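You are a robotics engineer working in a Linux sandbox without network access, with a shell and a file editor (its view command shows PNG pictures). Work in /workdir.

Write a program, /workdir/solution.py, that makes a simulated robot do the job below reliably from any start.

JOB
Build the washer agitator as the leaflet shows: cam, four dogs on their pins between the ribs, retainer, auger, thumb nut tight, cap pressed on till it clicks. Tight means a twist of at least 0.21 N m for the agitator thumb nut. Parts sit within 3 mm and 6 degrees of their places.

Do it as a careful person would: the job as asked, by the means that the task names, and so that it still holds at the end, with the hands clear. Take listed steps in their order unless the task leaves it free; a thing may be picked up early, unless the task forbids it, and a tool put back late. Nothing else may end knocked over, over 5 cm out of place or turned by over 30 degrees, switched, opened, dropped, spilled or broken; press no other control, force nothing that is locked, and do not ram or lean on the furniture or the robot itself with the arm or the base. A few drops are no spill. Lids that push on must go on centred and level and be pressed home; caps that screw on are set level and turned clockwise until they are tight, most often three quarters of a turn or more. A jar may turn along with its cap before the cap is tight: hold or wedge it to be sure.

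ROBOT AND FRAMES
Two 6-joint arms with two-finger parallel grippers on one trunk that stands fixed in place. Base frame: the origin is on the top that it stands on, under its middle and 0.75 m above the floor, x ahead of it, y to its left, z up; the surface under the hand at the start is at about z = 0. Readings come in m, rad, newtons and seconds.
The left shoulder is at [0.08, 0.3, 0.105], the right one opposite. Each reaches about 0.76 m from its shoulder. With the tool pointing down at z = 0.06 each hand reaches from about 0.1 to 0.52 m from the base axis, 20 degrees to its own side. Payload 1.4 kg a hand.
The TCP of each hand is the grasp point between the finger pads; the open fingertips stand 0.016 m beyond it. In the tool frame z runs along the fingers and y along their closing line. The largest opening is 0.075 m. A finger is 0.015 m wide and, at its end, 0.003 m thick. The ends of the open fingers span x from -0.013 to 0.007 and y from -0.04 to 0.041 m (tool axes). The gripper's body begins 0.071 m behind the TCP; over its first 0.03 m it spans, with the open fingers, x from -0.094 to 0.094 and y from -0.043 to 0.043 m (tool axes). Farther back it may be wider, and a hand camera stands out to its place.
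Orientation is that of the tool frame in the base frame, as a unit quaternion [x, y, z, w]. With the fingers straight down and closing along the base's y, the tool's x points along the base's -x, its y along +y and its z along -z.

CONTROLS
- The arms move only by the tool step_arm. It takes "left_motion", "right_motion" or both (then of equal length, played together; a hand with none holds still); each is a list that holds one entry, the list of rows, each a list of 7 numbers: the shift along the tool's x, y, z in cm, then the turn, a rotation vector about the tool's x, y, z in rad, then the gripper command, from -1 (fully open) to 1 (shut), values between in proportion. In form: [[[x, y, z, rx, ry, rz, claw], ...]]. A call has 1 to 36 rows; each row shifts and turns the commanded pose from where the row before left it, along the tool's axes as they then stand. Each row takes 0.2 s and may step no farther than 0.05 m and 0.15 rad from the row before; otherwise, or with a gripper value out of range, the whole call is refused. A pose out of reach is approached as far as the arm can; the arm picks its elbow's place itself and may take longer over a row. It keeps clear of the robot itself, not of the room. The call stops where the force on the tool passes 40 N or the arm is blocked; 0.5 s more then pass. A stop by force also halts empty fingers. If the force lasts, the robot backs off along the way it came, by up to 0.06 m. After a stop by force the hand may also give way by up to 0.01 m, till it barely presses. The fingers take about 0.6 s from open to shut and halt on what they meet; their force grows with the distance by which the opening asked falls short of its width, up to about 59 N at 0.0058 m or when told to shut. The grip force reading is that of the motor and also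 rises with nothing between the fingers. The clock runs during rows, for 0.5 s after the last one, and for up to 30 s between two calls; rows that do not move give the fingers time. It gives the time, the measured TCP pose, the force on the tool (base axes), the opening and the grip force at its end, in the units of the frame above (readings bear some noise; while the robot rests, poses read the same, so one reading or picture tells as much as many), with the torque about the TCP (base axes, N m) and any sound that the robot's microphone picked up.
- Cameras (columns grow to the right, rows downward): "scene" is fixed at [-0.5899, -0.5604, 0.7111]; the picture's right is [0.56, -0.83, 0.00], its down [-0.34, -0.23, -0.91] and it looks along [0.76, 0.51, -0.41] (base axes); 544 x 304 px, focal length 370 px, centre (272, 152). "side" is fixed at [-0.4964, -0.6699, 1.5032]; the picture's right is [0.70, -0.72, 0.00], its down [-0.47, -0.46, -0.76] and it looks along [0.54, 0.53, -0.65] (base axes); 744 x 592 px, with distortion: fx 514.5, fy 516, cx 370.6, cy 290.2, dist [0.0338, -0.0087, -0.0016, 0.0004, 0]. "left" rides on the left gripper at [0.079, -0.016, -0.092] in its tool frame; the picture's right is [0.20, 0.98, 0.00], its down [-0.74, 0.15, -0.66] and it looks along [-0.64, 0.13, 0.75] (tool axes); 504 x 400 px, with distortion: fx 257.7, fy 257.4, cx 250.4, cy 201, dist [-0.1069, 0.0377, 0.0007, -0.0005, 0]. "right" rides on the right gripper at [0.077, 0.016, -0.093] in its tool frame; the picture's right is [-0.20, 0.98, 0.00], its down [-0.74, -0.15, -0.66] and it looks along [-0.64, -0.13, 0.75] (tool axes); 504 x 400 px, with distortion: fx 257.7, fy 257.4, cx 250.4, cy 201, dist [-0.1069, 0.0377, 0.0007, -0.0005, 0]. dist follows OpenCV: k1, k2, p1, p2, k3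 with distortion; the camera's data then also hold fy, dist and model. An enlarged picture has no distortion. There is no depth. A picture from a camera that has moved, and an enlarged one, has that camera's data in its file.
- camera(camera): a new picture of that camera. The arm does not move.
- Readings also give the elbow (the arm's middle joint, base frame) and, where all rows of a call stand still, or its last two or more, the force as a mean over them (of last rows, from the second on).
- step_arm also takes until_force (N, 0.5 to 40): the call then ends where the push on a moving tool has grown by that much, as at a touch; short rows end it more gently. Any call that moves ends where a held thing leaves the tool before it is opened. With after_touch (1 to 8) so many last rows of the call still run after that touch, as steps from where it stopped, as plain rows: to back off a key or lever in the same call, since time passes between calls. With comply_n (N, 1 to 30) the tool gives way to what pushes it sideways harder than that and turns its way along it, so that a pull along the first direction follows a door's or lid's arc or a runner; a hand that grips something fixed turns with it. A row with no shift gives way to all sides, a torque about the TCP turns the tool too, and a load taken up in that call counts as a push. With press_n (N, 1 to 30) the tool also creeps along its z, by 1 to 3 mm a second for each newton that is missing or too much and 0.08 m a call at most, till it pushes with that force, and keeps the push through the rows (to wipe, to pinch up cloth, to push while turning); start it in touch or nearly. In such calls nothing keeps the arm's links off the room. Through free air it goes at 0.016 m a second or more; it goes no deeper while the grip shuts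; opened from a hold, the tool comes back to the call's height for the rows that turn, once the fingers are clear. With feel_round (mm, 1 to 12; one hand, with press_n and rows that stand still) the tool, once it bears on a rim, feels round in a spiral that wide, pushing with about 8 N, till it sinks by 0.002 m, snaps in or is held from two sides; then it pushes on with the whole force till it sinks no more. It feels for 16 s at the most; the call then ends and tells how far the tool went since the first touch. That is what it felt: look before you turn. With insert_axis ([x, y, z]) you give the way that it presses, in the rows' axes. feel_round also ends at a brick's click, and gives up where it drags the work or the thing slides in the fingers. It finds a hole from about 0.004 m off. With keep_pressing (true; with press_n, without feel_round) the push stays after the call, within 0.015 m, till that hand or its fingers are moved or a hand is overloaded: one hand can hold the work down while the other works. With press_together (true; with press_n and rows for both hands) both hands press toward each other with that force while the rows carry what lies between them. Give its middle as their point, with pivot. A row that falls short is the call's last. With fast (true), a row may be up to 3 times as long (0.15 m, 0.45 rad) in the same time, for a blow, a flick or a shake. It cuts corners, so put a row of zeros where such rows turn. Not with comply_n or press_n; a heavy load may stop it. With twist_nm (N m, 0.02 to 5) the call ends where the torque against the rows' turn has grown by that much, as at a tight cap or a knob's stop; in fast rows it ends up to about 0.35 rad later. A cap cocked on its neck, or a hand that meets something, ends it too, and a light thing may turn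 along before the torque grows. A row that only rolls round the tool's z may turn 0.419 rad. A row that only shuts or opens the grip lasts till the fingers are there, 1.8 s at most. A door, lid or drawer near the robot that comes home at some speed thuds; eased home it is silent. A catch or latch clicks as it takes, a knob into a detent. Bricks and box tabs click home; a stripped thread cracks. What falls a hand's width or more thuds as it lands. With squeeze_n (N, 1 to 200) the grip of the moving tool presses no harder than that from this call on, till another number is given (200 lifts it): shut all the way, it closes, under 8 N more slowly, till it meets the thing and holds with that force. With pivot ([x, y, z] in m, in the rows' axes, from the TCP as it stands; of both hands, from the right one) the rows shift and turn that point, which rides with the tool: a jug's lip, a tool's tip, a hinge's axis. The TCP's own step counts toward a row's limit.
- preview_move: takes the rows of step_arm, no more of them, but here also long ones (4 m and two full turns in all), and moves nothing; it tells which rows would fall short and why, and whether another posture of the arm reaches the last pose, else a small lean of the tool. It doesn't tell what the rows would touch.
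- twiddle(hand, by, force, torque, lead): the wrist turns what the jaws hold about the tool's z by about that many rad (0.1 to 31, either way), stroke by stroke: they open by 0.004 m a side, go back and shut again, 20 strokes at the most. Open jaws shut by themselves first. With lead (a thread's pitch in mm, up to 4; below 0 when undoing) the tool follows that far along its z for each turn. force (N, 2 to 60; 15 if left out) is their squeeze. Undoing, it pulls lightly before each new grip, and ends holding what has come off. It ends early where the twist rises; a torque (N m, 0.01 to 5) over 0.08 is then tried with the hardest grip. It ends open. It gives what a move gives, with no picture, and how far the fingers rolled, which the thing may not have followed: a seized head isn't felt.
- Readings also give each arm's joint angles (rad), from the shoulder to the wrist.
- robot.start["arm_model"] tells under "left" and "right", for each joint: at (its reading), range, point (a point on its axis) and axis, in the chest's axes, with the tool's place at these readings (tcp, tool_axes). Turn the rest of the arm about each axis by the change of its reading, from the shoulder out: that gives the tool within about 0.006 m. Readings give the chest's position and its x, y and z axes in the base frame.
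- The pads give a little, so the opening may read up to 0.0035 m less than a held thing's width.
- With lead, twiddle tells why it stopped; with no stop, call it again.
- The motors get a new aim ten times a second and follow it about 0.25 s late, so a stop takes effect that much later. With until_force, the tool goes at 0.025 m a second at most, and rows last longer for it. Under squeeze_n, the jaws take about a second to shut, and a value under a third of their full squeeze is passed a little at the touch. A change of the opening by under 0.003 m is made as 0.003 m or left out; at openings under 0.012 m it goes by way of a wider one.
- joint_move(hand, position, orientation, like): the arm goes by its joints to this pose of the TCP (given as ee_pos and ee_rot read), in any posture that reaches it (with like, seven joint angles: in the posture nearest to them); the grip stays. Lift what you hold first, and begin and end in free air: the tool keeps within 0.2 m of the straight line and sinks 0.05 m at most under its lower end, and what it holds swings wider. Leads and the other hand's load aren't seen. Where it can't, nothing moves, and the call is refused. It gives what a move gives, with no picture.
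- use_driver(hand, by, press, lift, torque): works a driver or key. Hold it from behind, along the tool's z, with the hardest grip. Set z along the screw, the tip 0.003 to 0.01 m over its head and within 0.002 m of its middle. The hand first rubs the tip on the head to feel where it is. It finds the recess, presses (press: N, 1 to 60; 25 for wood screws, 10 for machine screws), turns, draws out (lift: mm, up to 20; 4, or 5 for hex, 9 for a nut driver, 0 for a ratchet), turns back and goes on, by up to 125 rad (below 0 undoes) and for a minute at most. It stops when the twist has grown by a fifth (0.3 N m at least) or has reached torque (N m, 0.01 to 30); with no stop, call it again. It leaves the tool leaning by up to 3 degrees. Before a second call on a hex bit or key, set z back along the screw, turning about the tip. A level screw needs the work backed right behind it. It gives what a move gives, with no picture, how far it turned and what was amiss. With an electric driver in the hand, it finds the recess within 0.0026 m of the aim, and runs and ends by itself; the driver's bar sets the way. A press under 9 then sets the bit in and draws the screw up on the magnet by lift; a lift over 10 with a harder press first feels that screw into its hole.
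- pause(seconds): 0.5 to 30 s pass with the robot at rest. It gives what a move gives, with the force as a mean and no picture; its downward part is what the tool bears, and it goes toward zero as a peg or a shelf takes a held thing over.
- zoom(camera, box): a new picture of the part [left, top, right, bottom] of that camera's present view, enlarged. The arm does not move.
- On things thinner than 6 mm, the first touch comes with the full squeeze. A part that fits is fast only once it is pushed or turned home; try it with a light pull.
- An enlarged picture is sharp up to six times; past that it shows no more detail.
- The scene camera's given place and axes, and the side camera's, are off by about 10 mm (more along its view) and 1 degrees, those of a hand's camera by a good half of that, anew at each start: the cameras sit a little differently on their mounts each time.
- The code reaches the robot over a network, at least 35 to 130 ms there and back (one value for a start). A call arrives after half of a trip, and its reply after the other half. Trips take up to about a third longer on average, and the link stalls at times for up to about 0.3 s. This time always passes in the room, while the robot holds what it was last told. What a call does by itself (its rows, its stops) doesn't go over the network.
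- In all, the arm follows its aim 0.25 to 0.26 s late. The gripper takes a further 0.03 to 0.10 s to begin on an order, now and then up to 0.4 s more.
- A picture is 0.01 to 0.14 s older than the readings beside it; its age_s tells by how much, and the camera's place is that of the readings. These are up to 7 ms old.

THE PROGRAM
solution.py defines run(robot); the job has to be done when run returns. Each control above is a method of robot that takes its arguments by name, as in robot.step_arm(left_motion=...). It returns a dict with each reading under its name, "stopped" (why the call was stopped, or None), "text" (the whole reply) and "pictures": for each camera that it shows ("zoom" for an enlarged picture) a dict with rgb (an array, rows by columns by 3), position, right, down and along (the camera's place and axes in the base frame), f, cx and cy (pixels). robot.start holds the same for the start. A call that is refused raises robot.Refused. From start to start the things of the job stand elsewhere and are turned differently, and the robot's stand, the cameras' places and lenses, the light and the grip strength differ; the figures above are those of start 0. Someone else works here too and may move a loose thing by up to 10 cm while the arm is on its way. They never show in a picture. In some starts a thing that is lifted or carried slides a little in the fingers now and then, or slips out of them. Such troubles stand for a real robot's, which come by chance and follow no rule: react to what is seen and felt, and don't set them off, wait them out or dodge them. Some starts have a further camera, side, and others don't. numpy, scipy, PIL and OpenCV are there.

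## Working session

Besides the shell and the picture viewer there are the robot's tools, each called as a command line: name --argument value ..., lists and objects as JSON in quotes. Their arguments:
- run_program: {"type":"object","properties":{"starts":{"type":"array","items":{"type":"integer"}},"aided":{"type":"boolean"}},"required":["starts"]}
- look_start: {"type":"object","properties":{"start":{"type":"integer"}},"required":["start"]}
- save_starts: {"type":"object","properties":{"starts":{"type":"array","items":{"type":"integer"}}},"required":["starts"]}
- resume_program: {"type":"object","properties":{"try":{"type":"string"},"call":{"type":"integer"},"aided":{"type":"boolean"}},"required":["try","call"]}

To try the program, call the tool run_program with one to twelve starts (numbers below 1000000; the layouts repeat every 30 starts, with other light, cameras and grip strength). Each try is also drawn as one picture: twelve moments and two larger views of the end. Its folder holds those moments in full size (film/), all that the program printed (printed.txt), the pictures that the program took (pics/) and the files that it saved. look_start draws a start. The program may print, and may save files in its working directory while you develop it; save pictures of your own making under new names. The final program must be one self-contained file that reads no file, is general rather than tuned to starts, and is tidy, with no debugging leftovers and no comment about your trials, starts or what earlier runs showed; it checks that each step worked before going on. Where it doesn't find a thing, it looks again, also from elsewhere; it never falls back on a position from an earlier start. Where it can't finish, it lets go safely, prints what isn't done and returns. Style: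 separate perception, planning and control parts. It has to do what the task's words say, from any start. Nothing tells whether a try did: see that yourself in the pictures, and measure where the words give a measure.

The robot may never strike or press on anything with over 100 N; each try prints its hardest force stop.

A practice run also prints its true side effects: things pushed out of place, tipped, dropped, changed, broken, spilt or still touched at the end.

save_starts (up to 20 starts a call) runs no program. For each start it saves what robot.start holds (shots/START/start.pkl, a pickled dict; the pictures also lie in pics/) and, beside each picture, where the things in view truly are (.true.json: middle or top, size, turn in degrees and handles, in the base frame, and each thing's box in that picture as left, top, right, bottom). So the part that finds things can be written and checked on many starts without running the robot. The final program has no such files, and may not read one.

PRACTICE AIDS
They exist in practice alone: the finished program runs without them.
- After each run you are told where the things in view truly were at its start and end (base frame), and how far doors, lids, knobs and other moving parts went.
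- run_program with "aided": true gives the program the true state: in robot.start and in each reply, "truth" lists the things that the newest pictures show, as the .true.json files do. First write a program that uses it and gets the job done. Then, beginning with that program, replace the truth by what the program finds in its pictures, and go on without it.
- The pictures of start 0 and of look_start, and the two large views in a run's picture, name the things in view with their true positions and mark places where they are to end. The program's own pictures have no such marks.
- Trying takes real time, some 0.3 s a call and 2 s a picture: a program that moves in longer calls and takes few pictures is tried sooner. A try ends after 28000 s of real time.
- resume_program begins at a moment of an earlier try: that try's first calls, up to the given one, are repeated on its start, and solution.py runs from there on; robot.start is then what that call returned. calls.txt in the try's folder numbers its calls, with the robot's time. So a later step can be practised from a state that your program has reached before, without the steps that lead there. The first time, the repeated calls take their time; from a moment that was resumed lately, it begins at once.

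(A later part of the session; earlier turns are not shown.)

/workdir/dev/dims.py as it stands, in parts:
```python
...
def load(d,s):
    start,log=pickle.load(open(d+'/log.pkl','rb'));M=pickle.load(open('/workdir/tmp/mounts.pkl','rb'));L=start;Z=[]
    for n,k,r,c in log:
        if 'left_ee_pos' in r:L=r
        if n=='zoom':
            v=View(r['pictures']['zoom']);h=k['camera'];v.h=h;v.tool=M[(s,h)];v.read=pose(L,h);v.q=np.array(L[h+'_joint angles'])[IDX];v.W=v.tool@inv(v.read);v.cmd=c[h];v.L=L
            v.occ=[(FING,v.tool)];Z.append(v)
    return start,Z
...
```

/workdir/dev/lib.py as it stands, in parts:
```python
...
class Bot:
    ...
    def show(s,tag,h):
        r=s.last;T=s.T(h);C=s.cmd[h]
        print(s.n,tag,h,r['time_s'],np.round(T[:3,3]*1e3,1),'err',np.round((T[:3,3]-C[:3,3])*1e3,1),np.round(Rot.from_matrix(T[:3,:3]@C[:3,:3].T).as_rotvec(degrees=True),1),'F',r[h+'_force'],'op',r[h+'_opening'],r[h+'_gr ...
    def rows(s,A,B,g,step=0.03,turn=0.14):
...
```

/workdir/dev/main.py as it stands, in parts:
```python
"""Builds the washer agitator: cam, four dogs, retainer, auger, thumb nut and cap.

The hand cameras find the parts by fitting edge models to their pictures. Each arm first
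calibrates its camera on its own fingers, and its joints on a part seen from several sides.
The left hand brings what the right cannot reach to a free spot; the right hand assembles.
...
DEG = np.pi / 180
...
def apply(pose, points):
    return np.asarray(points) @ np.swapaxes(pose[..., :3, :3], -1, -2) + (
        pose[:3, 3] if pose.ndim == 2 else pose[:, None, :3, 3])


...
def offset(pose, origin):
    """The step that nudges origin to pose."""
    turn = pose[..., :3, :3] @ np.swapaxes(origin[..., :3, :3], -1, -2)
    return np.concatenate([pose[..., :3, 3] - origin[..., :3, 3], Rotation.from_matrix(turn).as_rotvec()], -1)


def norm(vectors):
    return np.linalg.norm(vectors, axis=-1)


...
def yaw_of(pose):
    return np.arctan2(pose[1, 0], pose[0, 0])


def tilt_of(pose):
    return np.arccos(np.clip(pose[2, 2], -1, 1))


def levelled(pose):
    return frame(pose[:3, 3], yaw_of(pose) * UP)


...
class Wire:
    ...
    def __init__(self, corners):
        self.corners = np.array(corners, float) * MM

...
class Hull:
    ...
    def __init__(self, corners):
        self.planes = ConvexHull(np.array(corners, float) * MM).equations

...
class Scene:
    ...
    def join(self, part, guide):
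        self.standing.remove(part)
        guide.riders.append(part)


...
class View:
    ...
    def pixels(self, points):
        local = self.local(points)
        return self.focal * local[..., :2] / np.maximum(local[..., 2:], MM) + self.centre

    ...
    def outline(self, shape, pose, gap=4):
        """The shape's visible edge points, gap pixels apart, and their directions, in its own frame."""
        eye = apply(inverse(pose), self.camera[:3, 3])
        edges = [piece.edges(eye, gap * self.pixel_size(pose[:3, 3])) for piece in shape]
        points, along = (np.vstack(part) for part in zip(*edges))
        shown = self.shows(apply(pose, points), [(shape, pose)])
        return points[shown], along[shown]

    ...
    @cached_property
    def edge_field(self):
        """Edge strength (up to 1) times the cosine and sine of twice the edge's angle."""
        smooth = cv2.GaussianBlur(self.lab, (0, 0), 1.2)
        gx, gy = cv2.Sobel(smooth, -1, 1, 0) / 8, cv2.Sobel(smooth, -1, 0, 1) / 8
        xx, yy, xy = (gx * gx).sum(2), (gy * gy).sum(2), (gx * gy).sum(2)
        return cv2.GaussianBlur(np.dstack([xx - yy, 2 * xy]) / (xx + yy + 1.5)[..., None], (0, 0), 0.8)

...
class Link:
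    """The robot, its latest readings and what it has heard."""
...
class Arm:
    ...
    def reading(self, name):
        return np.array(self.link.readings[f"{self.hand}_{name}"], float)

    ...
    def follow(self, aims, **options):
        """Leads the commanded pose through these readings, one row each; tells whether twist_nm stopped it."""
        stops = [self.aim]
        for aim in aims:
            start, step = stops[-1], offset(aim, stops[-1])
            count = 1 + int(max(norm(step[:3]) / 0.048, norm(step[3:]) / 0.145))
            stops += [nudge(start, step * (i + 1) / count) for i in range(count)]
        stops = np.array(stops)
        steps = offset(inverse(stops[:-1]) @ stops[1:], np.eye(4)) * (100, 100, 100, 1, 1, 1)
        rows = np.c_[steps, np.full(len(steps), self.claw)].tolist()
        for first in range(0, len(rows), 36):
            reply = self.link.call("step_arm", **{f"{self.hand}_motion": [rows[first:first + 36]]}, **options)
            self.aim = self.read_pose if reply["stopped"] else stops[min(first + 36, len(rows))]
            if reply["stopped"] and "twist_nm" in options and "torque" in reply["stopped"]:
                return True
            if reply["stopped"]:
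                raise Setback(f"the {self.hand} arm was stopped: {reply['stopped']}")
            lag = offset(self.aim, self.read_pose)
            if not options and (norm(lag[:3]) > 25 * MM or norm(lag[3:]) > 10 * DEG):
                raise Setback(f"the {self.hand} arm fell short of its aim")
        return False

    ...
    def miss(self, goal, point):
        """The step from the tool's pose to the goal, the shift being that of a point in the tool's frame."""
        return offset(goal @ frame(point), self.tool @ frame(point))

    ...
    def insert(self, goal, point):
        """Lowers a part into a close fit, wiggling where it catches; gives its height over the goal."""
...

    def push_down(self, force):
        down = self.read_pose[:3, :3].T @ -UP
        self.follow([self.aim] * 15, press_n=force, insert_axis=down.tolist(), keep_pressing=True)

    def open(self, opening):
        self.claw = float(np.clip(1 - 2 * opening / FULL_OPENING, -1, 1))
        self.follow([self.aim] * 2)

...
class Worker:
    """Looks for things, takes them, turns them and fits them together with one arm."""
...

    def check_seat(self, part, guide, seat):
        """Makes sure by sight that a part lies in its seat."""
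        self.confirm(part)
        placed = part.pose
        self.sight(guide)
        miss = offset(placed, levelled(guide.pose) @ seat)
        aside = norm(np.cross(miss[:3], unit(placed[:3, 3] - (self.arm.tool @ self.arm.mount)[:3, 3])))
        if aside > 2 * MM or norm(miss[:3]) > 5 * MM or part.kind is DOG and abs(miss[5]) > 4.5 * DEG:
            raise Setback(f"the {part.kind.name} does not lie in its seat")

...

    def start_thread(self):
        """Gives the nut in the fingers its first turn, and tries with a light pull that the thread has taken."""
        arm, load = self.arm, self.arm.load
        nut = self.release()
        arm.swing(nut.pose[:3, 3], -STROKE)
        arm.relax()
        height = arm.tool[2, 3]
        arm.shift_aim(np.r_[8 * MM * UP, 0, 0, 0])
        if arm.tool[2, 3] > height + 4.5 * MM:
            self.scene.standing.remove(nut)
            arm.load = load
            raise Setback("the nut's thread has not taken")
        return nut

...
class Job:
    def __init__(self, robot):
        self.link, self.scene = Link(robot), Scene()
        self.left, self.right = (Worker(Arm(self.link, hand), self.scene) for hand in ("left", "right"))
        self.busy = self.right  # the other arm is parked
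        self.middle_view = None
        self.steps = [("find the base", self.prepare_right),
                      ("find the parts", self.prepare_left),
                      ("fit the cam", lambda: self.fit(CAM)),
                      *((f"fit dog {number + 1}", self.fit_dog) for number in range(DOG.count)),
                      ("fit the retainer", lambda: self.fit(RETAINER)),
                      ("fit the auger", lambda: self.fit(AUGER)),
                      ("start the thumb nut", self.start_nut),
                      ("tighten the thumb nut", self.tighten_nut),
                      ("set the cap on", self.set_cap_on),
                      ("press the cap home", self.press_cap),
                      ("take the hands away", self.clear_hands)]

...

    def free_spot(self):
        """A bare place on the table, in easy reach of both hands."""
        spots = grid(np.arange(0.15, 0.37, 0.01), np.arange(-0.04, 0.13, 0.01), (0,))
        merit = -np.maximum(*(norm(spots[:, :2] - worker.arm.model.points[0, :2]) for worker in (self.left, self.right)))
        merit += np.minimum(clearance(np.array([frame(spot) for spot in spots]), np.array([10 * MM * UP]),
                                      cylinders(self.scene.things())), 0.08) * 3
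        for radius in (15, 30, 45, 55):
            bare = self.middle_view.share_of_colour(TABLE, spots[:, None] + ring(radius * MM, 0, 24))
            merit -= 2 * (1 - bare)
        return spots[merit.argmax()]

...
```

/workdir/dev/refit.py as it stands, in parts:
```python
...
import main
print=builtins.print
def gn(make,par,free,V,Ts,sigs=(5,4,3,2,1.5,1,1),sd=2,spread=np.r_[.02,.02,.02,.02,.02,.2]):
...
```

```bash
cd /workdir; df -h . | tail -1; du -sh runs; cat > dev/hooks.py <<'E'
"""dev-only instrumentation: logs fits, saves overlays and state"""
import sys,pickle,time,os,traceback,builtins,io
import main
from main import *
np.set_printoptions(suppress=True,linewidth=200,precision=1)
N=[0];CALLS=[0];TRUTH=[];JOB=[None]
_out=[None]
def log(*a):
    if _out[0] is None:_out[0]=open('log.txt','a',buffering=1)
    builtins.print(*a,file=_out[0])
def say(*a):log('!! c%d'%CALLS[0],*a);builtins.print('c%d'%CALLS[0],*a)
main.print=say
def all_kinds():return [k for k in vars(main).values() if isinstance(k,Kind)]+list(getattr(main,'POSTURES',[]))
def name_of(shape):
    for k in all_kinds():
        if shape[0] is k.shape[0]:return k.name
    return 'fingers'
class Pk(pickle.Pickler):
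    def persistent_id(s,o):
        if isinstance(o,Kind):return ('kind',o.name)
        if isinstance(o,list) and o and isinstance(o[0],Lathe):
            for k in all_kinds():
                if o is k.shape:return ('shape',k.name)
        if JOB[0] is not None and o is JOB[0].link.robot:return ('robot','')
class Un(pickle.Unpickler):
    robot=None
    def persistent_load(s,p):
        if p[0]=='robot':return s.robot
        k={k.name:k for k in all_kinds()}[p[1]];return k if p[0]=='kind' else k.shape
def slim(view):
    v=copy.copy(view);v.rgb=cv2.imencode('.webp',(view.rgb*255).round().clip(0,255).astype(np.uint8),[cv2.IMWRITE_WEBP_QUALITY,101])[1];v.lab=None
    for key in('edge_field','colours'):v.__dict__.pop(key,None)
    return v
def fat(v):
    v.rgb=cv2.imdecode(v.rgb,1).astype(np.float32)/255;v.lab=cv2.cvtColor(v.rgb,cv2.COLOR_RGB2Lab);return v
def overlay(view,items):
    im=(np.clip(view.rgb,0,1)*255).astype(np.uint8).copy()
    for shape,pose,col in items:
        P,_=view.outline(shape,pose,6)
        for u in view.pixels(apply(pose,P)):cv2.circle(im,tuple(np.round(u*16).astype(int)),12,col,-1,cv2.LINE_AA,4)
    return im
def ps(T):return '(%.1f %.1f %.1f y%.1f t%.1f)'%(*T[:3,3]*1e3,yaw_of(T)/DEG,tilt_of(T)/DEG)
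def keep(view,n,items,text,data):
    N[0]+=1;os.makedirs('fits',exist_ok=True);im=overlay(view,items)
    cv2.putText(im,'%d %s'%(N[0],text),(4,390),0,.6,(255,0,255),2);cv2.imwrite('fits/%03d.jpg'%N[0],im[...,::-1])
    with open('fits/%03d.pkl'%N[0],'wb') as f:Pk(f).dump((slim(view),n,*data))
_track=main.track
def track_(view,shape,expected,*a,**k):
    t=time.process_time();f=_track(view,shape,expected,*a,**k);n=name_of(shape);d=offset(f.pose,expected);t=time.process_time()-t
    keep(view,n,[(shape,f.pose,(255,0,0))],'%s %.2f'%(n,f.score),(expected,a,k,f))
    log('  #%d c%d %s %s %.2f'%(N[0],CALLS[0],sys._getframe(1).f_code.co_name,n,f.score),ps(f.pose),'d',d[:3]*1e3,d[3:]/DEG,'%.1fs'%t)
    return f
main.track=track=track_
_detect=main.detect
def detect_(view,kind,*a,**k):
    t=time.process_time();fs=_detect(view,kind,*a,**k);t=time.process_time()-t
    keep(view,kind.name,[(kind.shape,f.pose,(255,0,0)) for f in fs],'detect '+kind.name,(None,a,k,fs))
    log('  #%d c%d detect %s'%(N[0],CALLS[0],kind.name),*['%.2f %s'%(f.score,ps(f.pose)) for f in fs],'%.1fs'%t);return fs
main.detect=detect=detect_
def load_fit(run,i):
    v,n,expected,a,k,f=Un(open('%s/fits/%03d.pkl'%(run,i),'rb')).load()
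    return fat(v),{k.name:k for k in all_kinds()}.get(n),expected,a,k,f
_call=Link.call
def call_(self,control,**k):
    CALLS[0]+=1;r=_call(self,control,**k)
    if r.get('stopped'):log('  c%d STOP'%CALLS[0],r['stopped'])
    if r.get('heard'):log('  c%d HEARD'%CALLS[0],r['heard'])
    for line in r.get('text','').split('\n'):
        if control=='step_arm' and not line.startswith(('left','right','time_s','chest','truth','stops so far','heard','stopped')):log('  c%d TEXT'%CALLS[0],line[:300])
    if r.get('truth'):
        TRUTH[:]=r['truth']
        with open('truth.txt','a') as f:builtins.print('c%d'%CALLS[0],truths(),file=f)
    return r
def truths(near=None):
    return '; '.join('%s %s y%s t%s'%(t['name'].replace('agitator ',''),(np.array(t['centre'])*1e3).round().astype(int),t.get('yaw'),t.get('tilt')) for t in TRUTH
        if ('agitator' in t['name'] or 'retainer' in t['name']) and 'leaflet' not in t['name'] and (near is None or norm(np.array(t['centre'][:2])-near[:2])<.06))
Link.call=call_
def after(cls,name,fn):
    old=getattr(cls,name)
    def new(self,*a,**k):
        c=CALLS[0];r=old(self,*a,**k);s=fn(self,r,*a,**k)
        if s:log('   c%d-%d %s'%(c+1,CALLS[0],name),*s)
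        return r
    setattr(cls,name,new)
lag=lambda a:offset(a.read_pose,a.aim)
after(Arm,'drive',lambda a,r,path,speed:(norm(lag(a)[:3])>.009 or norm(lag(a)[3:])>.04) and('SHORT',a.hand,lag(a)*1e3,a.joints/DEG,path[-1]/DEG))
after(Arm,'shut',lambda a,r,*x:('%.1f mm %.0f N'%(a.opening*1e3,a.reading('gripper_force')),))
after(Arm,'settle',lambda a,r,goal,point=np.zeros(3),within=.0007:within<.0011 and(a.miss(goal,point)*1e3,'lag',lag(a)[:3]*1e3))
after(Arm,'lower',lambda a,r,goal,point,**k:(a.miss(goal,point)*1e3,'lag',lag(a)[:3]*1e3,'F',a.reading('force')))
after(Arm,'wiggle',lambda a,r,radius:(radius*1e3,ps(a.tool),'F',a.reading('force')))
after(Arm,'swing',lambda a,r,c,angle,*x,**k:angle<0 and('%.0f'%(angle/DEG),r,ps(a.tool),'F',a.reading('force'),'T',a.reading('torque')*100,'op %.1f'%(a.opening*1e3)))
after(Arm,'push_down',lambda a,r,f:(f,ps(a.tool),'F',a.reading('force')))
after(Worker,'calibrate',lambda w,r,*x:(w.arm.model.errors[:6]/DEG,w.arm.model.errors[6:9]*1e3,w.arm.model.errors[9:]/DEG))
after(Worker,'check_seat',lambda w,r,part,guide,seat:(offset(part.pose,levelled(guide.pose)@seat)*(1e3,1e3,1e3,1/DEG,1/DEG,1/DEG),truths(part.pose[:3,3])))
after(Worker,'start_thread',lambda w,r:(ps(w.arm.tool),w.arm.reading('force')))
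after(Job,'free_spot',lambda j,r,*x:(r*1e3,))
def save(job,tag):
    d=dict(vars(job));d['steps']=len(job.steps)
    if d.get('middle_view'):d['middle_view']=slim(d['middle_view'])
    r=job.link.readings;job.link.readings={k:v for k,v in r.items() if k not in('pictures','truth')}
    with open('state_%s.pkl'%tag,'wb') as f:Pk(f).dump((d,CALLS[0],N[0]))
    job.link.readings=r
def restore(robot,path):
    u=Un(open(path,'rb'));u.robot=robot;d,CALLS[0],N[0]=u.load()
    job=Job.__new__(Job);W,A,L=main.Worker,main.Arm,main.Link;main.Worker=main.Arm=main.Link=lambda *a:None
    try:job.__init__(robot)
    finally:main.Worker,main.Arm,main.Link=W,A,L
    d['steps']=job.steps[-d['steps']:]
    if d.get('middle_view'):fat(d['middle_view'])
    vars(job).update(d);JOB[0]=job;return job
def offline(path):return restore(None,path)
_attempt=Job.attempt
def attempt_(job,name,step):
    JOB[0]=job;log('== c%d %s t=%.0f cpu=%.0f'%(CALLS[0],name,job.link.readings['time_s'],time.process_time()));save(job,'c%d'%CALLS[0]);return _attempt(job,name,step)
Job.attempt=attempt_
_recover=Worker.recover
def recover_(w):
    save(JOB[0],'r%d'%CALLS[0]);log('== c%d recover'%CALLS[0],w.arm.hand,'opening %.1f'%(w.arm.opening*1e3));return _recover(w)
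Worker.recover=recover_
E
cat > dev/sol_full.py <<'E'
import sys; sys.path.insert(0,'/workdir/dev')
from hooks import *
E
cp dev/sol_full.py solution.py; python -c "import solution"; sed -i 's/^print=builtins.print//' dev/refit.py
```

```text
/dev/vda        252G  2.5G   79G   4% /
978M	runs
```

run_program --starts '[0]' --aided true

```text
start 0: the program ran to its end; ended at 1276 s after 939 calls; force stops 0; side effects: none; picture: runs/024_start0/film.png
truly, at the start (base frame, m): agitator base middle [0.231, -0.101, 0.076], turned 102.0 degrees; agitator cam middle [0.269, 0.341, 0.026], turned -83.0 degrees; agitator dog middle [0.362, 0.372, 0.015], turned 7.0 degrees; agitator dog middle [0.369, 0.321, 0.015], turned 7.0 degrees; agitator dog middle [0.375, 0.269, 0.015], turned 7.0 degrees; agitator dog middle [0.382, 0.207, 0.015], turned -155.0 degrees; dog retainer middle [0.283, 0.225, 0.017], turned -83.0 degrees; agitator auger middle [0.341, -0.356, 0.05], turned -100.0 degrees; agitator thumb nut middle [0.294, -0.453, 0.016], turned 180.0 degrees; agitator cap middle [0.364, -0.474, 0.024], turned -100.0 degrees; dog parts board middle [0.32, 0.288, 0.006], turned -83.0 degrees; spray bottle middle [0.544, -0.332, 0.135], turned 21.0 degrees; spray bottle trigger middle [0.51, -0.345, 0.225], turned to -0.0 degrees (shut 0.0, open 20.0); auger parts board middle [0.334, -0.395, 0.006], turned -100.0 degrees; dish sponge middle [0.619, 0.249, 0.016]; carrot top middle [0.605, -0.475, 0.012], turned -154.0 degrees
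truly, at the end (base frame, m): agitator base middle [0.231, -0.101, 0.076], turned 102.0 degrees; agitator cam middle [0.231, -0.101, 0.09], turned 88.0 degrees; agitator dog middle [0.201, -0.105, 0.085], turned -106.0 degrees; agitator dog middle [0.226, -0.069, 0.085], turned 163.0 degrees; agitator dog middle [0.237, -0.131, 0.085], turned -17.0 degrees; agitator dog middle [0.261, -0.096, 0.085], turned 79.0 degrees; dog retainer middle [0.231, -0.101, 0.102], turned -160.0 degrees; agitator auger middle [0.232, -0.101, 0.1], turned 41.0 degrees; agitator thumb nut middle [0.231, -0.101, 0.15], turned -75.0 degrees; agitator cap middle [0.232, -0.101, 0.15], turned -54.0 degrees; auger parts board middle [0.334, -0.395, 0.006], turned -100.0 degrees; dog parts board middle [0.32, 0.288, 0.006], turned -83.0 degrees; spray bottle trigger middle [0.51, -0.345, 0.225], turned to -0.0 degrees (shut 0.0, open 20.0); spray bottle middle [0.544, -0.332, 0.135], turned 21.0 degrees; carrot top middle [0.605, -0.475, 0.012], turned -154.0 degrees; dish sponge middle [0.619, 0.249, 0.016]
truly, parts that move: spray bottle trigger turns from 0 (shut) to 20 (open) degrees: -0 at the start, -0 to -0 on the way, -0 at the end
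c161 Trying to fit dog 1: the dog is not where it was.
c581 Trying to start the thumb nut: the nut's thread has not taken.
c939 The agitator is built.
```

```bash
cd /workdir; cut -c1-250 runs/024_start0/log.txt | sed -n 1,215p
```

```text
  #1 c1 camera_mount fingers 0.94 (8.7 -7.3 4.1 y-0.3 t0.4) d [ 8.7 -7.3  4.1] [ 0.4  0.2 -0.3] 0.3s
  #2 c2 camera_mount fingers 0.98 (-2.4 -4.2 5.3 y0.0 t0.2) d [-2.4 -4.2  5.3] [ 0.2 -0.1  0. ] 0.2s
== c2 find the base t=0 cpu=1
  #3 c6 detect base 0.71 (234.2 -104.0 -2.1 y16.2 t1.2) 0.5s
  #4 c7 sight base 0.67 (232.4 -106.1 0.1 y15.9 t1.6) d [-1.7 -2.1  2.1] [-1.6  0.  -0.3] 0.1s
  #5 c8 sight base 0.71 (232.4 -106.1 0.1 y13.8 t1.6) d [ 0. -0.  0.] [-1.6 -0.  -2.2] 0.4s
  #6 c10 sight base 0.80 (232.4 -95.3 -3.9 y13.9 t0.7) d [-1.6 -0.5 -3.9] [-0.2  0.7  0.1] 0.5s
  #7 c12 sight base 0.83 (236.4 -94.1 -0.7 y12.9 t0.8) d [-0.3  4.1 -0.7] [ 0.7 -0.2 -0.1] 0.4s
  #8 c14 sight base 0.80 (235.5 -92.6 -1.3 y13.7 t0.6) d [-0.7  2.3 -1.3] [0.6 0.1 0.3] 0.2s
  #9 c16 sight base 0.80 (235.3 -95.6 0.4 y13.3 t0.2) d [1.1 1.1 0.4] [ 0.2  0.1 -0. ] 0.1s
  #10 c18 sight base 0.80 (234.0 -97.6 0.1 y13.3 t0.4) d [ 0.  -0.2  0.1] [-0.   0.4  0.1] 0.2s
  #11 c20 sight base 0.83 (234.3 -97.2 -0.5 y13.3 t0.5) d [ 0.2  0.2 -0.5] [ 0.5 -0.  -0. ] 0.2s
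   c5-20 calibrate [-0.  -0.   0.4 -0.9 -0.4  1.1] [ 0.   0.4 -1.6] [-0.2  0.   0. ]
  #12 c22 detect auger 0.82 (340.3 -354.4 5.3 y-83.3 t0.6) 0.8s
  #13 c23 sight auger 0.80 (340.7 -354.2 5.0 y-87.9 t0.5) d [ 0.4  0.2 -0.3] [-0.3  0.4 -4.6] 0.2s
  #14 c23 detect cap 0.79 (364.1 -470.8 7.4 y0.0 t0.1) 0.1s
  #15 c24 sight cap 0.85 (364.8 -471.5 6.2 y4.0 t0.8) d [ 0.7 -0.7 -1.2] [-0.4  0.7  4. ] 0.1s
  #16 c24 detect thumb nut 0.83 (294.0 -451.2 8.2 y0.0 t0.0) 0.2s
  #17 c25 sight thumb nut 0.70 (294.7 -451.9 6.6 y-0.1 t0.3) d [ 0.7 -0.7 -1.7] [-0.   0.3 -0.1] 0.2s
== c25 find the parts t=36 cpu=7
  #18 c28 detect cam 0.75 (264.1 334.0 4.2 y4.6 t4.0) 0.4s
  #19 c29 sight cam 0.80 (264.6 334.2 3.4 y4.5 t4.0) d [ 0.4  0.2 -0.8] [-2.1  3.4 -0. ] 0.7s
  #20 c30 sight cam 0.80 (264.6 334.1 3.7 y4.5 t4.0) d [ 0.  -0.   0.3] [-2.1  3.4  0.1] 6.7s
  #21 c32 sight cam 0.82 (278.6 348.1 7.4 y5.1 t1.8) d [-6.2  4.1 -0.6] [ 1.6 -0.7  0.4] 6.6s
  #22 c34 sight cam 0.83 (275.0 344.9 8.2 y6.5 t0.9) d [-1.7  0.7  0.2] [ 0.4  0.8 -0.4] 6.7s
  #23 c36 sight cam 0.84 (274.5 343.0 9.3 y7.6 t0.3) d [-1.1 -1.3  1.3] [ 0.3 -0.   0.3] 1.4s
  #24 c38 sight cam 0.82 (277.2 344.7 7.7 y7.5 t0.3) d [ 0.6  0.9 -0.3] [ 0.3  0.2 -0.3] 1.5s
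  #25 c40 sight cam 0.83 (278.0 344.1 7.9 y7.8 t0.3) d [ 1.   0.4 -0.1] [ 0.3 -0.1  0.1] 1.5s
  #26 c42 sight cam 0.84 (277.6 343.7 8.1 y7.6 t0.3) d [1.  0.  0.1] [ 0.3 -0.  -0.2] 1.4s
   c27-42 calibrate [-0.  -0.5  0.2 -2.1  2.2  2.9] [ 0.3  0.  -0.4] [-0.5 -0.5 -0.1]
  #27 c44 detect retainer 0.86 (292.3 227.9 7.8 y0.0 t0.2) 0.2s
  #28 c45 sight retainer 0.80 (292.4 227.9 7.7 y0.0 t0.1) d [ 0.1 -0.  -0.2] [-0.1 -0.   0. ] 0.1s
  #29 c45 detect dog 0.79 (376.7 330.6 0.5 y2.4 t0.0) 0.78 (377.2 271.6 8.2 y8.0 t0.0) 0.77 (363.1 373.5 8.5 y8.8 t0.0) 0.58 (405.1 215.6 0.5 y-156.8 t0.0) 1.0s
  #30 c46 sight dog 0.73 (374.7 327.9 2.6 y5.8 t0.2) d [-1.9 -2.8  2.1] [ 0.  -0.2  3.4] 0.2s
  #31 c47 sight dog 0.88 (376.4 270.7 8.6 y8.1 t0.1) d [-0.8 -0.8  0.4] [-0.1  0.   0.1] 0.3s
  #32 c48 sight dog 0.89 (363.3 374.1 7.7 y7.6 t0.1) d [ 0.2  0.6 -0.8] [-0.1  0.1 -1.2] 0.2s
  #33 c49 sight dog 0.73 (398.7 213.3 6.2 y-154.8 t0.3) d [-6.4 -2.4  5.7] [ 0.3 -0.1  1.9] 0.3s
== c51 fit the cam t=109 cpu=39
   c52-51 free_spot [150.  60.   0.]
  #34 c54 sight cam 0.80 (276.9 343.6 8.2 y7.8 t0.2) d [ 0.1 -0.   0.2] [ 0.1 -0.1  0.1] 3.2s
   c58-58 settle [-0.4  0.2 -1.2 -2.7  6.3  2.2] lag [ 0.6 -0.4  3.7]
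   c59-59 shut 21.1 mm 23 N
  #35 c61 sight_load cam 0.80 (-0.2 -0.1 37.1 y179.8 t179.8) d [ 0.4 -0.1  0.1] [ 0.1  0.1 -0.1] 0.3s
  #36 c63 sight_load cam 0.80 (-0.2 -0.1 37.4 y179.8 t179.7) d [-0.1 -0.   0.3] [0.1 0.1 0. ] 0.3s
   c66-70 lower [ 0.2  0.1 -1.4  4.9  2.2 -2.6] lag [ 1.7 -0.4  9.5] F [ 2.  -0.5  6.7]
  #37 c74 sight cam 0.78 (149.3 60.6 2.4 y-59.7 t0.9) d [-0.6  0.7  1. ] [-0.6  0.7  0.1] 0.8s
  #38 c78 sight cam 0.82 (142.6 63.9 2.4 y30.8 t0.5) d [-6.7  3.3  0. ] [0.4 0.3 0.6] 3.3s
   c82-82 settle [-0.1  0.7  0.1 -6.6 -3.9 -0.8] lag [0.2 0.5 3.7]
   c83-83 shut 20.9 mm 23 N
  #39 c85 sight_load cam 0.79 (5.1 0.1 37.1 y-133.5 t163.2) d [-0.   0.1 -0.4] [ 0.1 -0.1  0.2] 0.3s
  #40 c87 sight_load cam 0.82 (5.1 0.1 37.0 y-133.7 t163.2) d [ 0.   0.  -0.1] [-0.   0.  -0.2] 0.3s
  #41 c89 sight base 0.68 (236.1 -99.1 0.1 y13.2 t0.1) d [ 2.  -1.5  0.1] [ 0.1  0.  -0.1] 0.2s
  #42 c91 sight_load cam 0.83 (5.2 0.1 37.0 y-133.7 t163.2) d [ 0.  0. -0.] [-0.  0. -0.] 0.3s
  #43 c92 sight base 0.70 (235.7 -99.0 0.2 y13.3 t0.2) d [-0.3  0.1  0.1] [0.2 0.1 0.1] 0.2s
   c93-92 settle [ 0.3  0.2 -0.3  8.3 -6.2  0.2] lag [-0.4  0.2 -0.6]
   c93-128 lower [ 0.1 -0.2  0.8 -3.4 -4.4  0.8] lag [-2.2 -0.6  6.2] F [-0.1  2.1  6.9]
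  #44 c132 sight cam 0.81 (235.8 -98.7 71.8 y-1.2 t0.2) d [0.2 0.1 0.4] [0.1 0.2 0.5] 0.9s
  #45 c133 sight base 0.83 (235.0 -98.6 -0.1 y13.2 t0.2) d [-0.8  0.4 -0.3] [ 0.1  0.2 -0. ] 0.2s
   c132-133 check_seat [ 0.9 -0.1 -0.   0.1  0.2  0.5] base [ 231 -101   76] y102.0 t0; cam [ 232 -101   90] y178.0 t0
== c133 fit dog 1 t=199 cpu=52
   c134-133 free_spot [150.  60.   0.]
  #46 c137 sight dog 0.78 (396.8 212.6 9.1 y-154.9 t0.2) d [-1.8 -0.7  2.9] [-0.1  0.1 -0.1] 2.5s
   c141-141 settle [ 0.5 -0.3 -0.6  2.   1.4 -2.2] lag [0.3 0.2 3.4]
   c142-142 shut 26.0 mm 24 N
  #47 c144 sight_load dog 0.87 (-0.5 6.6 21.5 y-89.8 t179.8) d [-0.6  0.   0.9] [-0.  0.  0.] 0.4s
  #48 c146 sight_load dog 0.86 (-0.5 6.6 21.4 y-89.9 t179.9) d [ 0.  -0.  -0.1] [-0.  -0.2 -0.1] 0.5s
   c149-153 lower [-0.   0.5 -1.9  9.   0.3 -1.9] lag [ 1.2 -2.6  8.7] F [ 1.  -1.2  6.5]
  #49 c157 sight dog 0.84 (149.9 60.4 2.7 y-149.6 t0.8) d [-0.1  0.9  0.8] [-0.6  0.4  0.3] 0.8s
  #50 c161 sight dog 0.03 (136.8 73.2 6.9 y-156.9 t0.0) d [-13.2  12.8   4.2] [-0.  -0.  -7.3] 2.5s
!! c161 Trying to fit dog 1: the dog is not where it was.
== c161 recover right opening 41.9
  #51 c166 sight base 0.78 (234.3 -97.9 -0.1 y13.3 t0.2) d [-0.7  0.7 -0. ] [0.2 0.2 0.1] 0.4s
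  #52 c169 detect dog 0.52 (182.5 28.0 8.8 y49.1 t0.0) 0.3s
  #53 c170 sight dog 0.32 (182.3 27.5 8.6 y46.1 t0.0) d [-0.2 -0.5 -0.1] [-0.   0.  -2.9] 0.3s
  #54 c172 detect dog 0.3s
  #55 c174 detect dog 0.80 (195.7 30.0 0.3 y-136.3 t0.0) 0.3s
  #56 c175 sight dog 0.72 (195.3 31.0 1.7 y-135.2 t0.3) d [-0.3  1.   1.3] [-0.3  0.2  1.1] 0.4s
  #57 c179 sight dog 0.79 (187.7 34.9 2.1 y-135.0 t0.6) d [-7.6  3.9  0.4] [0.5 0.4 0.2] 2.5s
  #58 c182 sight dog 0.76 (187.2 35.2 2.1 y-134.9 t0.6) d [-0.5  0.3  0. ] [0.4 0.5 0.1] 2.8s
   c186-186 settle [ 0.1  0.5 -0.1 -2.1  1.7 -0.2] lag [0.5 0.8 3.8]
   c187-187 shut 25.9 mm 23 N
  #59 c189 sight_load dog 0.76 (-0.7 -6.8 19.3 y90.1 t179.3) d [ 0.5 -0.2  0.5] [ 0.2 -0.   0.3] 0.5s
  #60 c191 sight_load dog 0.81 (-0.6 -6.8 19.1 y90.0 t179.3) d [ 0.1  0.  -0.2] [-0.  0. -0.] 0.4s
  #61 c193 sight cam 0.76 (235.1 -99.0 72.2 y-1.1 t0.7) d [ 0.8 -1.1  0.3] [0.5 0.5 0.1] 1.4s
  #62 c195 sight_load dog 0.82 (-0.6 -6.8 19.2 y90.0 t179.4) d [-0. -0.  0.] [-0.1  0.  -0.1] 0.4s
  #63 c196 sight cam 0.76 (235.2 -99.0 72.3 y-1.1 t0.6) d [0.1 0.  0.1] [ 0.5  0.4 -0. ] 1.3s
   c197-203 settle [-0.2 -0.4 -0.6 -4.6  1.1 -0.1] lag [0.2 1.2 0.5]
   c204-214 lower [-0.3 -0.7  0.6 -9.5  7.4 -0.1] lag [0.5 1.5 8.2] F [2.  3.3 7.4]
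  #64 c218 sight dog 0.81 (234.6 -70.0 78.2 y163.8 t0.2) d [-1.4 -0.6  0.6] [ 0.1  0.2 -0.2] 0.7s
  #65 c219 sight cam 0.77 (233.8 -98.9 72.5 y-0.8 t0.5) d [-1.4  0.1  0.2] [0.4 0.4 0.2] 0.7s
   c218-219 check_seat [ 0.4 -0.1 -0.2  0.1  0.2 -0.4] base [ 231 -101   76] y102.0 t0; cam [ 232 -102   90] y178.0 t0; dog [226 -71  85] y163.0 t0
== c219 fit dog 2 t=321 cpu=77
   c220-219 free_spot [150.  60.   0.]
  #66 c223 sight dog 0.72 (377.1 271.9 8.8 y7.4 t0.0) d [0.7 1.2 0.2] [-0.  -0.  -0.7] 2.3s
   c227-229 settle [ 0.3 -0.1  1.2  3.1 -1.2  0.3] lag [ 0.3 -1.9  1.5]
   c230-230 shut 26.0 mm 22 N
  #67 c232 sight_load dog 0.85 (1.2 -6.7 19.3 y91.3 t178.4) d [ 1.3 -0.1  0.4] [0.1 1.3 1.5] 0.5s
  #68 c234 sight_load dog 0.85 (1.0 -6.7 19.5 y91.3 t178.5) d [-0.2 -0.   0.2] [ 0.1 -0.1  0.1] 0.4s
   c237-242 lower [-0.1 -0.3 -1.1  6.   0.4 -5.6] lag [-0.2 -1.7 10.6] F [ 1.4  0.1 11.5]
  #69 c246 sight dog 0.78 (149.4 61.1 2.4 y60.6 t0.4) d [-0.7  0.8  1.3] [-0.4  0.2  0.3] 0.8s
  #70 c250 sight dog 0.77 (140.5 62.6 2.9 y61.0 t0.4) d [-8.9  1.5  0.5] [0.3 0.3 0.4] 2.4s
  #71 c253 sight dog 0.77 (140.5 62.7 3.1 y60.9 t0.5) d [0.  0.2 0.2] [ 0.3  0.4 -0.1] 2.3s
   c257-257 settle [ 0.2  0.3 -0.1 -6.3 -0.4  5.4] lag [-0.3  1.2  3.8]
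   c258-258 shut 25.9 mm 22 N
  #72 c260 sight_load dog 0.84 (-0.7 -6.7 19.3 y90.2 t179.1) d [-0.8 -0.1  0.6] [0.1 0.5 0.1] 0.4s
  #73 c262 sight_load dog 0.86 (-0.6 -6.7 19.2 y90.2 t179.0) d [ 0.1  0.1 -0.1] [-0.   0.1  0. ] 0.4s
  #74 c264 sight cam 0.75 (233.8 -100.7 72.3 y-1.0 t0.5) d [-0.  -1.8 -0.1] [ 0.2  0.5 -0.1] 1.3s
  #75 c268 sight_load dog 0.89 (-0.7 -6.7 19.2 y90.1 t179.1) d [-0.  0.  0.] [-0.1 -0.  -0. ] 0.4s
  #76 c269 sight cam 0.75 (234.0 -100.4 72.0 y-1.1 t0.5) d [ 0.2  0.2 -0.4] [ 0.1  0.4 -0.1] 1.3s
   c270-269 settle [-0.1  0.4 -0.5  3.1  0.9  0.1] lag [-0.7 -0.5 -4.9]
   c270-281 lower [-0.3 -0.4  0.7 -4.1  7.8 -2.1] lag [1.  0.5 5.4] F [3.4 2.6 5.4]
  #77 c285 sight dog 0.75 (262.6 -100.9 77.6 y73.8 t0.6) d [-0.6 -0.2  0.3] [ 0.1  0.6 -0.3] 0.7s
  #78 c286 sight cam 0.75 (233.2 -100.3 71.4 y-0.9 t0.5) d [-0.7  0.1 -0.6] [0.1 0.5 0.1] 0.7s
   c285-286 check_seat [ 0.4 -0.   0.2  0.1  0.6 -0.3] base [ 231 -101   76] y102.0 t0; cam [ 232 -102   90] y178.0 t0; dog [263 -96  85] y73.0 t0; dog [226 -71  85] y163.0 t0
== c286 fit dog 3 t=408 cpu=95
  #79 c289 sight cam 0.81 (234.3 -98.4 72.1 y-0.7 t0.4) d [1.  1.9 0.8] [0.3 0.2 0.2] 0.8s
   c293-293 settle [ 0.7  0.4 -0.2  2.2 -4.9  2.2] lag [-0.4  0.8  2.7]
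   c294-294 shut 21.0 mm 23 N
   c295-295 swing -90 False (233.5 -99.1 112.3 y-174.7 t179.7) F [2.4 2.3 3.6] T [-13.   1.   6.] op 21.0
  #80 c299 sight cam 0.78 (233.2 -98.8 71.9 y-90.0 t0.4) d [-1.1 -0.4 -0.3] [0.1 0.4 0.7] 0.8s
   c300-299 free_spot [150.  60.   0.]
  #81 c303 sight dog 0.70 (370.6 323.6 8.7 y7.5 t0.2) d [-4.1 -4.2  6.2] [ 0.2 -0.   1.7] 2.5s
   c307-307 settle [ 0.2  0.1 -0.9  2.9  4.4 -0.1] lag [ 0.2 -0.4  3.4]
   c308-308 shut 25.9 mm 24 N
  #82 c310 sight_load dog 0.85 (0.2 -6.8 20.4 y90.1 t179.7) d [ 0.4 -0.2  0.3] [ 0.1 -0.  -0. ] 0.5s
  #83 c312 sight_load dog 0.81 (0.1 -6.8 20.6 y90.2 t179.6) d [-0.2 -0.   0.3] [ 0.1 -0.1  0.1] 0.4s
   c315-319 lower [ 0.2  0.3 -1.6  4.8  3.6  4. ] lag [ 1.3 -1.2  8.1] F [ 1.6 -0.1  9. ]
  #84 c323 sight dog 0.78 (150.3 60.5 2.5 y60.4 t0.3) d [0.5 0.8 0.8] [-0.3  0.1  0.6] 0.9s
  #85 c327 sight dog 0.78 (141.0 61.9 2.8 y60.6 t0.5) d [-9.2  1.4  0.4] [0.3 0.4 0.2] 2.4s
  #86 c330 sight dog 0.76 (140.7 62.3 3.1 y60.6 t0.6) d [-0.4  0.4  0.3] [0.4 0.4 0. ] 2.8s
   c334-342 settle [-0.   0.2  0.8  0.   0.1  1.5] lag [1.5 0.1 2.3]
   c343-343 shut 26.0 mm 23 N
  #87 c345 sight_load dog 0.83 (-1.0 -6.8 20.0 y90.2 t178.9) d [-1.2 -0.2  0.7] [0.1 0.5 0.2] 0.5s
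  #88 c347 sight_load dog 0.81 (-1.0 -6.8 19.9 y90.2 t179.0) d [ 0.  0. -0.] [-0. -0. -0.] 0.4s
  #89 c349 sight cam 0.73 (234.3 -98.4 72.5 y-90.2 t0.6) d [1.1 0.4 0.7] [ 0.5  0.4 -0.2] 1.4s
  #90 c352 sight_load dog 0.84 (-1.0 -6.7 20.0 y90.2 t179.0) d [-0.  0.  0.] [-0.  0. -0.] 0.4s
  #91 c353 sight cam 0.75 (233.8 -97.3 72.4 y-90.1 t0.6) d [-0.5  1.2 -0.2] [0.5 0.4 0.1] 1.2s
   c354-355 settle [-0.5  0.4 -0.2 -0.6  2.1  1. ] lag [ 2.5 -0.6  1.8]
   c356-366 lower [ 0.4 -0.3  0.5 -0.6  2.   2.3] lag [ 0.5  0.2 10.1] F [2.5 3.1 7.6]
  #92 c370 sight dog 0.82 (233.5 -68.8 78.3 y164.5 t0.1) d [ 0.1 -0.8  0.5] [ 0.1 -0.  -0.3] 0.7s
  #93 c371 sight cam 0.75 (233.5 -98.6 71.9 y-90.0 t0.4) d [-0.3 -1.3 -0.5] [0.3 0.3 0.1] 0.7s
   c370-371 check_seat [ 0.1  0.8  0.5  0.1 -0.  -0.5] base [ 231 -101   76] y102.0 t0; cam [ 231 -101   90] y89.0 t0; dog [225 -70  85] y164.0 t0; dog [262 -95  85] y74.0 t0
== c371 fit dog 4 t=520 cpu=115
   c372-371 free_spot [150.  60.   0.]
  #94 c375 sight dog 0.74 (363.9 375.8 8.7 y7.4 t0.2) d [0.6 1.6 1. ] [ 0.2  0.  -0.2] 2.4s
   c379-379 settle [ 0.1  0.3  0.6 -1.2 -1.8  1.7] lag [ 0.4 -0.6  2.6]
   c380-380 shut 26.0 mm 22 N
  #95 c382 sight_load dog 0.83 (0.3 -6.7 19.7 y89.8 t179.7) d [ 0.5 -0.1  0.2] [ 0.   0.1 -0.2] 0.4s
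  #96 c384 sight_load dog 0.82 (0.1 -6.7 20.0 y89.8 t179.8) d [-0.2 -0.   0.3] [ 0.1 -0.1  0.1] 0.4s
   c387-391 lower [ 0.4  0.1 -1.6  0.8 -0.7  0.6] lag [-0.3 -0.8  8.9] F [0.1 0.2 6.7]
  #97 c395 sight dog 0.78 (148.7 60.7 2.6 y60.3 t0.4) d [-0.8  0.9  0.9] [-0.3  0.2  0.4] 0.8s
  #98 c399 sight dog 0.78 (139.7 62.5 3.0 y60.7 t0.6) d [-9.   1.8  0.4] [0.4 0.5 0.3] 2.6s
  #99 c402 sight dog 0.77 (140.1 62.8 3.2 y60.6 t0.6) d [0.4 0.3 0.1] [ 0.4  0.4 -0. ] 2.5s
   c406-409 settle [ 0.3 -0.6  0.8  3.9 -0.9 -1.7] lag [ 0.  -0.3  0.4]
   c410-410 shut 26.0 mm 23 N
  #100 c412 sight_load dog 0.84 (-0.9 -6.8 19.9 y90.0 t178.9) d [-1.  -0.2  0.6] [0.4 0.5 0. ] 0.5s
  #101 c415 sight_load dog 0.77 (-0.7 -6.7 19.7 y90.1 t179.0) d [ 0.1  0.1 -0.3] [-0.  -0.2  0.1] 0.4s
  #102 c417 sight cam 0.77 (233.5 -97.3 72.1 y-90.2 t0.6) d [0.  1.2 0.2] [ 0.4  0.5 -0.2] 1.3s
  #103 c420 sight_load dog 0.79 (-0.7 -6.7 19.8 y90.1 t179.0) d [-0.  -0.   0.1] [0.  0.  0.1] 0.4s
  #104 c421 sight cam 0.79 (233.6 -97.0 71.8 y-90.0 t0.6) d [ 0.1  0.3 -0.3] [0.4 0.5 0.2] 1.2s
   c422-423 settle [ 0.5  0.2  0.2  0.7 -3.3 -0.8] lag [-2.   2.4  0.9]
   c424-434 lower [-0.3 -0.1  0.4 -7.1 -0.3 -2.7] lag [-0.6  1.6  9.7] F [-0.6  3.3  8.1]
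  #105 c438 sight dog 0.73 (204.5 -96.8 78.9 y-104.5 t0.6) d [-0.4  0.2  1.5] [0.1 0.5 0.3] 0.8s
  #106 c439 sight cam 0.77 (232.6 -96.7 71.9 y-90.2 t0.8) d [-1.   0.3  0.1] [ 0.5  0.6 -0.2] 0.7s
   c438-439 check_seat [ 1.  -0.2  0.9  0.1  0.5  0.7] base [ 231 -101   76] y102.0 t0; cam [ 232 -101   90] y89.0 t0; dog [ 201 -106   85] y-106.0 t0; dog [225 -70  85] y163.0 t0; dog [ 237 -132   85] y-17.0 t0; dog [262 -95  85] y73.0 t0
== c439 fit the retainer t=615 cpu=133
   c440-439 free_spot [150.  60.   0.]
  #107 c443 sight retainer 0.78 (291.6 227.6 8.0 y-15.0 t0.3) d [-0.8 -0.3  0.3] [-0.2 -0.2 -0. ] 0.6s
   c448-448 settle [-0.4  0.5 -0.2  1.4  0.5  0.8] lag [ 1.5 -1.4  3.1]
   c449-449 shut 30.8 mm 23 N
  #108 c451 sight_load retainer 0.76 (0.3 -0.1 21.5 y180.0 t179.8) d [-0.3 -0.1  0.1] [-0.   0.2 -0. ] 0.2s
  #109 c453 sight_load retainer 0.82 (0.2 -0.1 21.7 y180.0 t179.8) d [-0.1 -0.   0.2] [ 0.1  0.  -0. ] 0.2s
   c455-460 lower [ 0.3  0.7 -1.4 10.8  1.3 -2.7] lag [ 0.3 -2.   8.3] F [0.9 0.8 5.6]
  #110 c464 sight retainer 0.75 (149.8 60.2 2.1 y-59.3 t0.8) d [0.  0.9 0.6] [-0.6  0.5  0.6] 0.1s
  #111 c468 sight retainer 0.82 (142.1 63.3 2.7 y75.7 t0.7) d [-7.7  3.1  0.6] [ 0.7  0.1 -0. ] 0.6s
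  #112 c471 sight retainer 0.82 (142.0 63.5 3.3 y75.6 t0.7) d [-0.   0.2  0.6] [ 0.6  0.2 -0. ] 0.6s
   c475-476 settle [ 0.  -0.2 -0.1 -4.9 -0.8  2.2] lag [-0.2  1.5  5.1]
   c477-477 shut 30.8 mm 23 N
  #113 c479 sight_load retainer 0.84 (1.8 0.0 21.7 y-179.9 t163.4) d [0.3 0.  0.2] [ 0.  -0.1 -0. ] 0.2s
  #114 c481 sight_load retainer 0.80 (1.8 0.1 21.7 y-179.9 t163.4) d [ 0.   0.  -0.1] [ 0. -0. -0.] 0.2s
  #115 c483 sight cam 0.74 (235.8 -98.4 72.0 y-90.5 t0.2) d [ 3.2 -1.7  0. ] [ 0.1  0.2 -0.2] 1.5s
  #116 c485 sight_load retainer 0.80 (1.8 0.1 21.6 y-179.9 t163.4) d [ 0. -0. -0.] [-0.  0.  0.] 0.2s
  #117 c486 sight cam 0.79 (235.5 -98.1 72.1 y-90.5 t0.2) d [-0.3  0.3  0.1] [ 0.2  0.2 -0. ] 1.2s
   c488-489 settle [-0.5 -0.1 -0.4  2.5  0.7  0.6] lag [ 0.1 -0.9 -0.7]
   c490-500 lower [-0.7 -0.3  0.7 -8.   9.5  1.4] lag [ 0.8 -0.   8.1] F [1.  1.9 7.7]
  #118 c504 sight retainer 0.77 (234.2 -97.5 93.3 y44.4 t0.3) d [-2.   0.2  0.4] [ 0.1  0.2 -0. ] 0.1s
  #119 c505 sight cam 0.82 (234.2 -98.0 72.2 y-91.5 t0.2) d [-1.3  0.1  0. ] [ 0.1  0.2 -1. ] 0.7s
   c504-505 check_seat [ 0.   0.4 -0.4  0.1  0.2  0.9] base [ 231 -101   76] y102.0 t0; cam [ 231 -101   90] y88.0 t0; dog [ 201 -106   85] y-106.0 t0; dog [225 -69  85] y163.0 t0; dog [ 236 -132   85] y-17.0 t0; dog [262 -95  85] y73.0 t0; dog retai
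== c505 fit the auger t=694 cpu=142
  #120 c508 sight auger 0.79 (341.9 -355.9 6.7 y-95.4 t0.9) d [ 1.2 -1.7  1.7] [-0.6  0.7 -7.5] 0.6s
   c512-513 settle [-0.7 -0.3 -0.2 -3.9  5.9  2.2] lag [0.7 1.2 2.7]
   c514-514 shut 51.2 mm 22 N
  #121 c516 sight_load auger 0.75 (28.9 -1.2 76.0 y-155.3 t153.5) d [ 0.4 -1.2  0.1] [ 1.2 -0.   2.2] 0.2s
  #122 c518 sight_load auger 0.75 (29.0 -1.1 76.1 y-154.9 t153.5) d [0.  0.1 0.1] [0.1 0.  0.4] 0.2s
  #123 c527 sight_load auger 0.73 (28.9 -1.1 76.1 y-155.2 t153.6) d [-0.1  0.  -0. ] [-0.1 -0.1 -0.2] 0.2s
  #124 c528 sight base 0.76 (235.4 -97.5 0.2 y13.1 t0.1) d [1.1 0.4 0.3] [ 0.1  0.1 -0.2] 0.2s
   c530-534 settle [-0.4 -0.5  0.3  1.2 -0.5 -1.9] lag [-4.3 -5.  -7. ]
   c535-547 lower [-0.2 -0.7  0.2 -5.4  4.3  1.9] lag [-4.1 -3.8  2.5] F [1.  0.4 4.4]
  #125 c551 sight auger 0.75 (235.1 -96.6 58.0 y43.2 t0.2) d [-0.5  0.2  0.1] [0.1 0.1 0.2] 0.2s
  #126 c552 sight base 0.80 (234.5 -97.1 0.1 y13.3 t0.3) d [-0.9  0.4 -0.1] [ 0.3 -0.   0.2] 0.1s
   c551-552 check_seat [ 0.6  0.5 -0.   0.1  0.1 -0. ] base [ 231 -101   76] y102.0 t0; cam [ 231 -101   90] y88.0 t0; dog [ 201 -106   85] y-106.0 t0; dog [225 -70  85] y163.0 t0; dog [ 236 -132   85] y-17.0 t0; dog [261 -96  85] y80.0 t0; dog retai
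== c552 start the thumb nut t=746 cpu=147
  #127 c556 sight thumb nut 0.77 (293.6 -451.1 7.0 y-135.1 t0.7) d [-1.1  0.8  0.4] [-0.2  0.7 -0. ] 1.2s
   c560-560 settle [ 0.1 -0.4 -0.1  0.8  5.2 -1.1] lag [1.2 0.3 3. ]
   c561-561 shut 27.2 mm 22 N
  #128 c563 sight_load thumb nut 0.83 (1.7 -0.1 21.5 y179.7 t163.8) d [ 0.2 -0.1  0.1] [ 0.2 -0.1 -0.3] 0.5s
  #129 c566 sight_load thumb nut 0.80 (1.7 -0.2 21.5 y179.7 t163.8) d [ 0. -0. -0.] [-0.  0.  0.] 0.5s
  #130 c567 sight auger 0.71 (234.9 -96.2 58.0 y41.7 t0.3) d [ 0.4  0.8 -0.1] [ 0.3  0.1 -1.5] 0.4s
  #131 c569 sight_load thumb nut 0.80 (1.7 -0.2 21.4 y179.6 t163.8) d [ 0. -0. -0.] [ 0.  -0.  -0.1] 0.5s
  #132 c570 sight auger 0.71 (234.5 -96.0 57.9 y40.8 t0.4) d [-0.5  0.3 -0.1] [ 0.4  0.1 -0.9] 0.4s
   c572-574 settle [-0.   0.2  0.5  3.3 -3.   0.9] lag [ 0.7  0.1 -0.4]
   c575-578 lower [ 0.7  1.3 -2.2 -3.8  9.9  5.7] lag [-1.4 -2.9  5.8] F [2.7 1.3 6.3]
   c579-579 swing -110 False (230.2 -97.9 171.0 y171.6 t163.2) F [-1.7 -3.3  1.1] T [5. 6. 6.] op 26.7
!! c581 Trying to start the thumb nut: the nut's thread has not taken.
== c581 recover right opening 26.9
```

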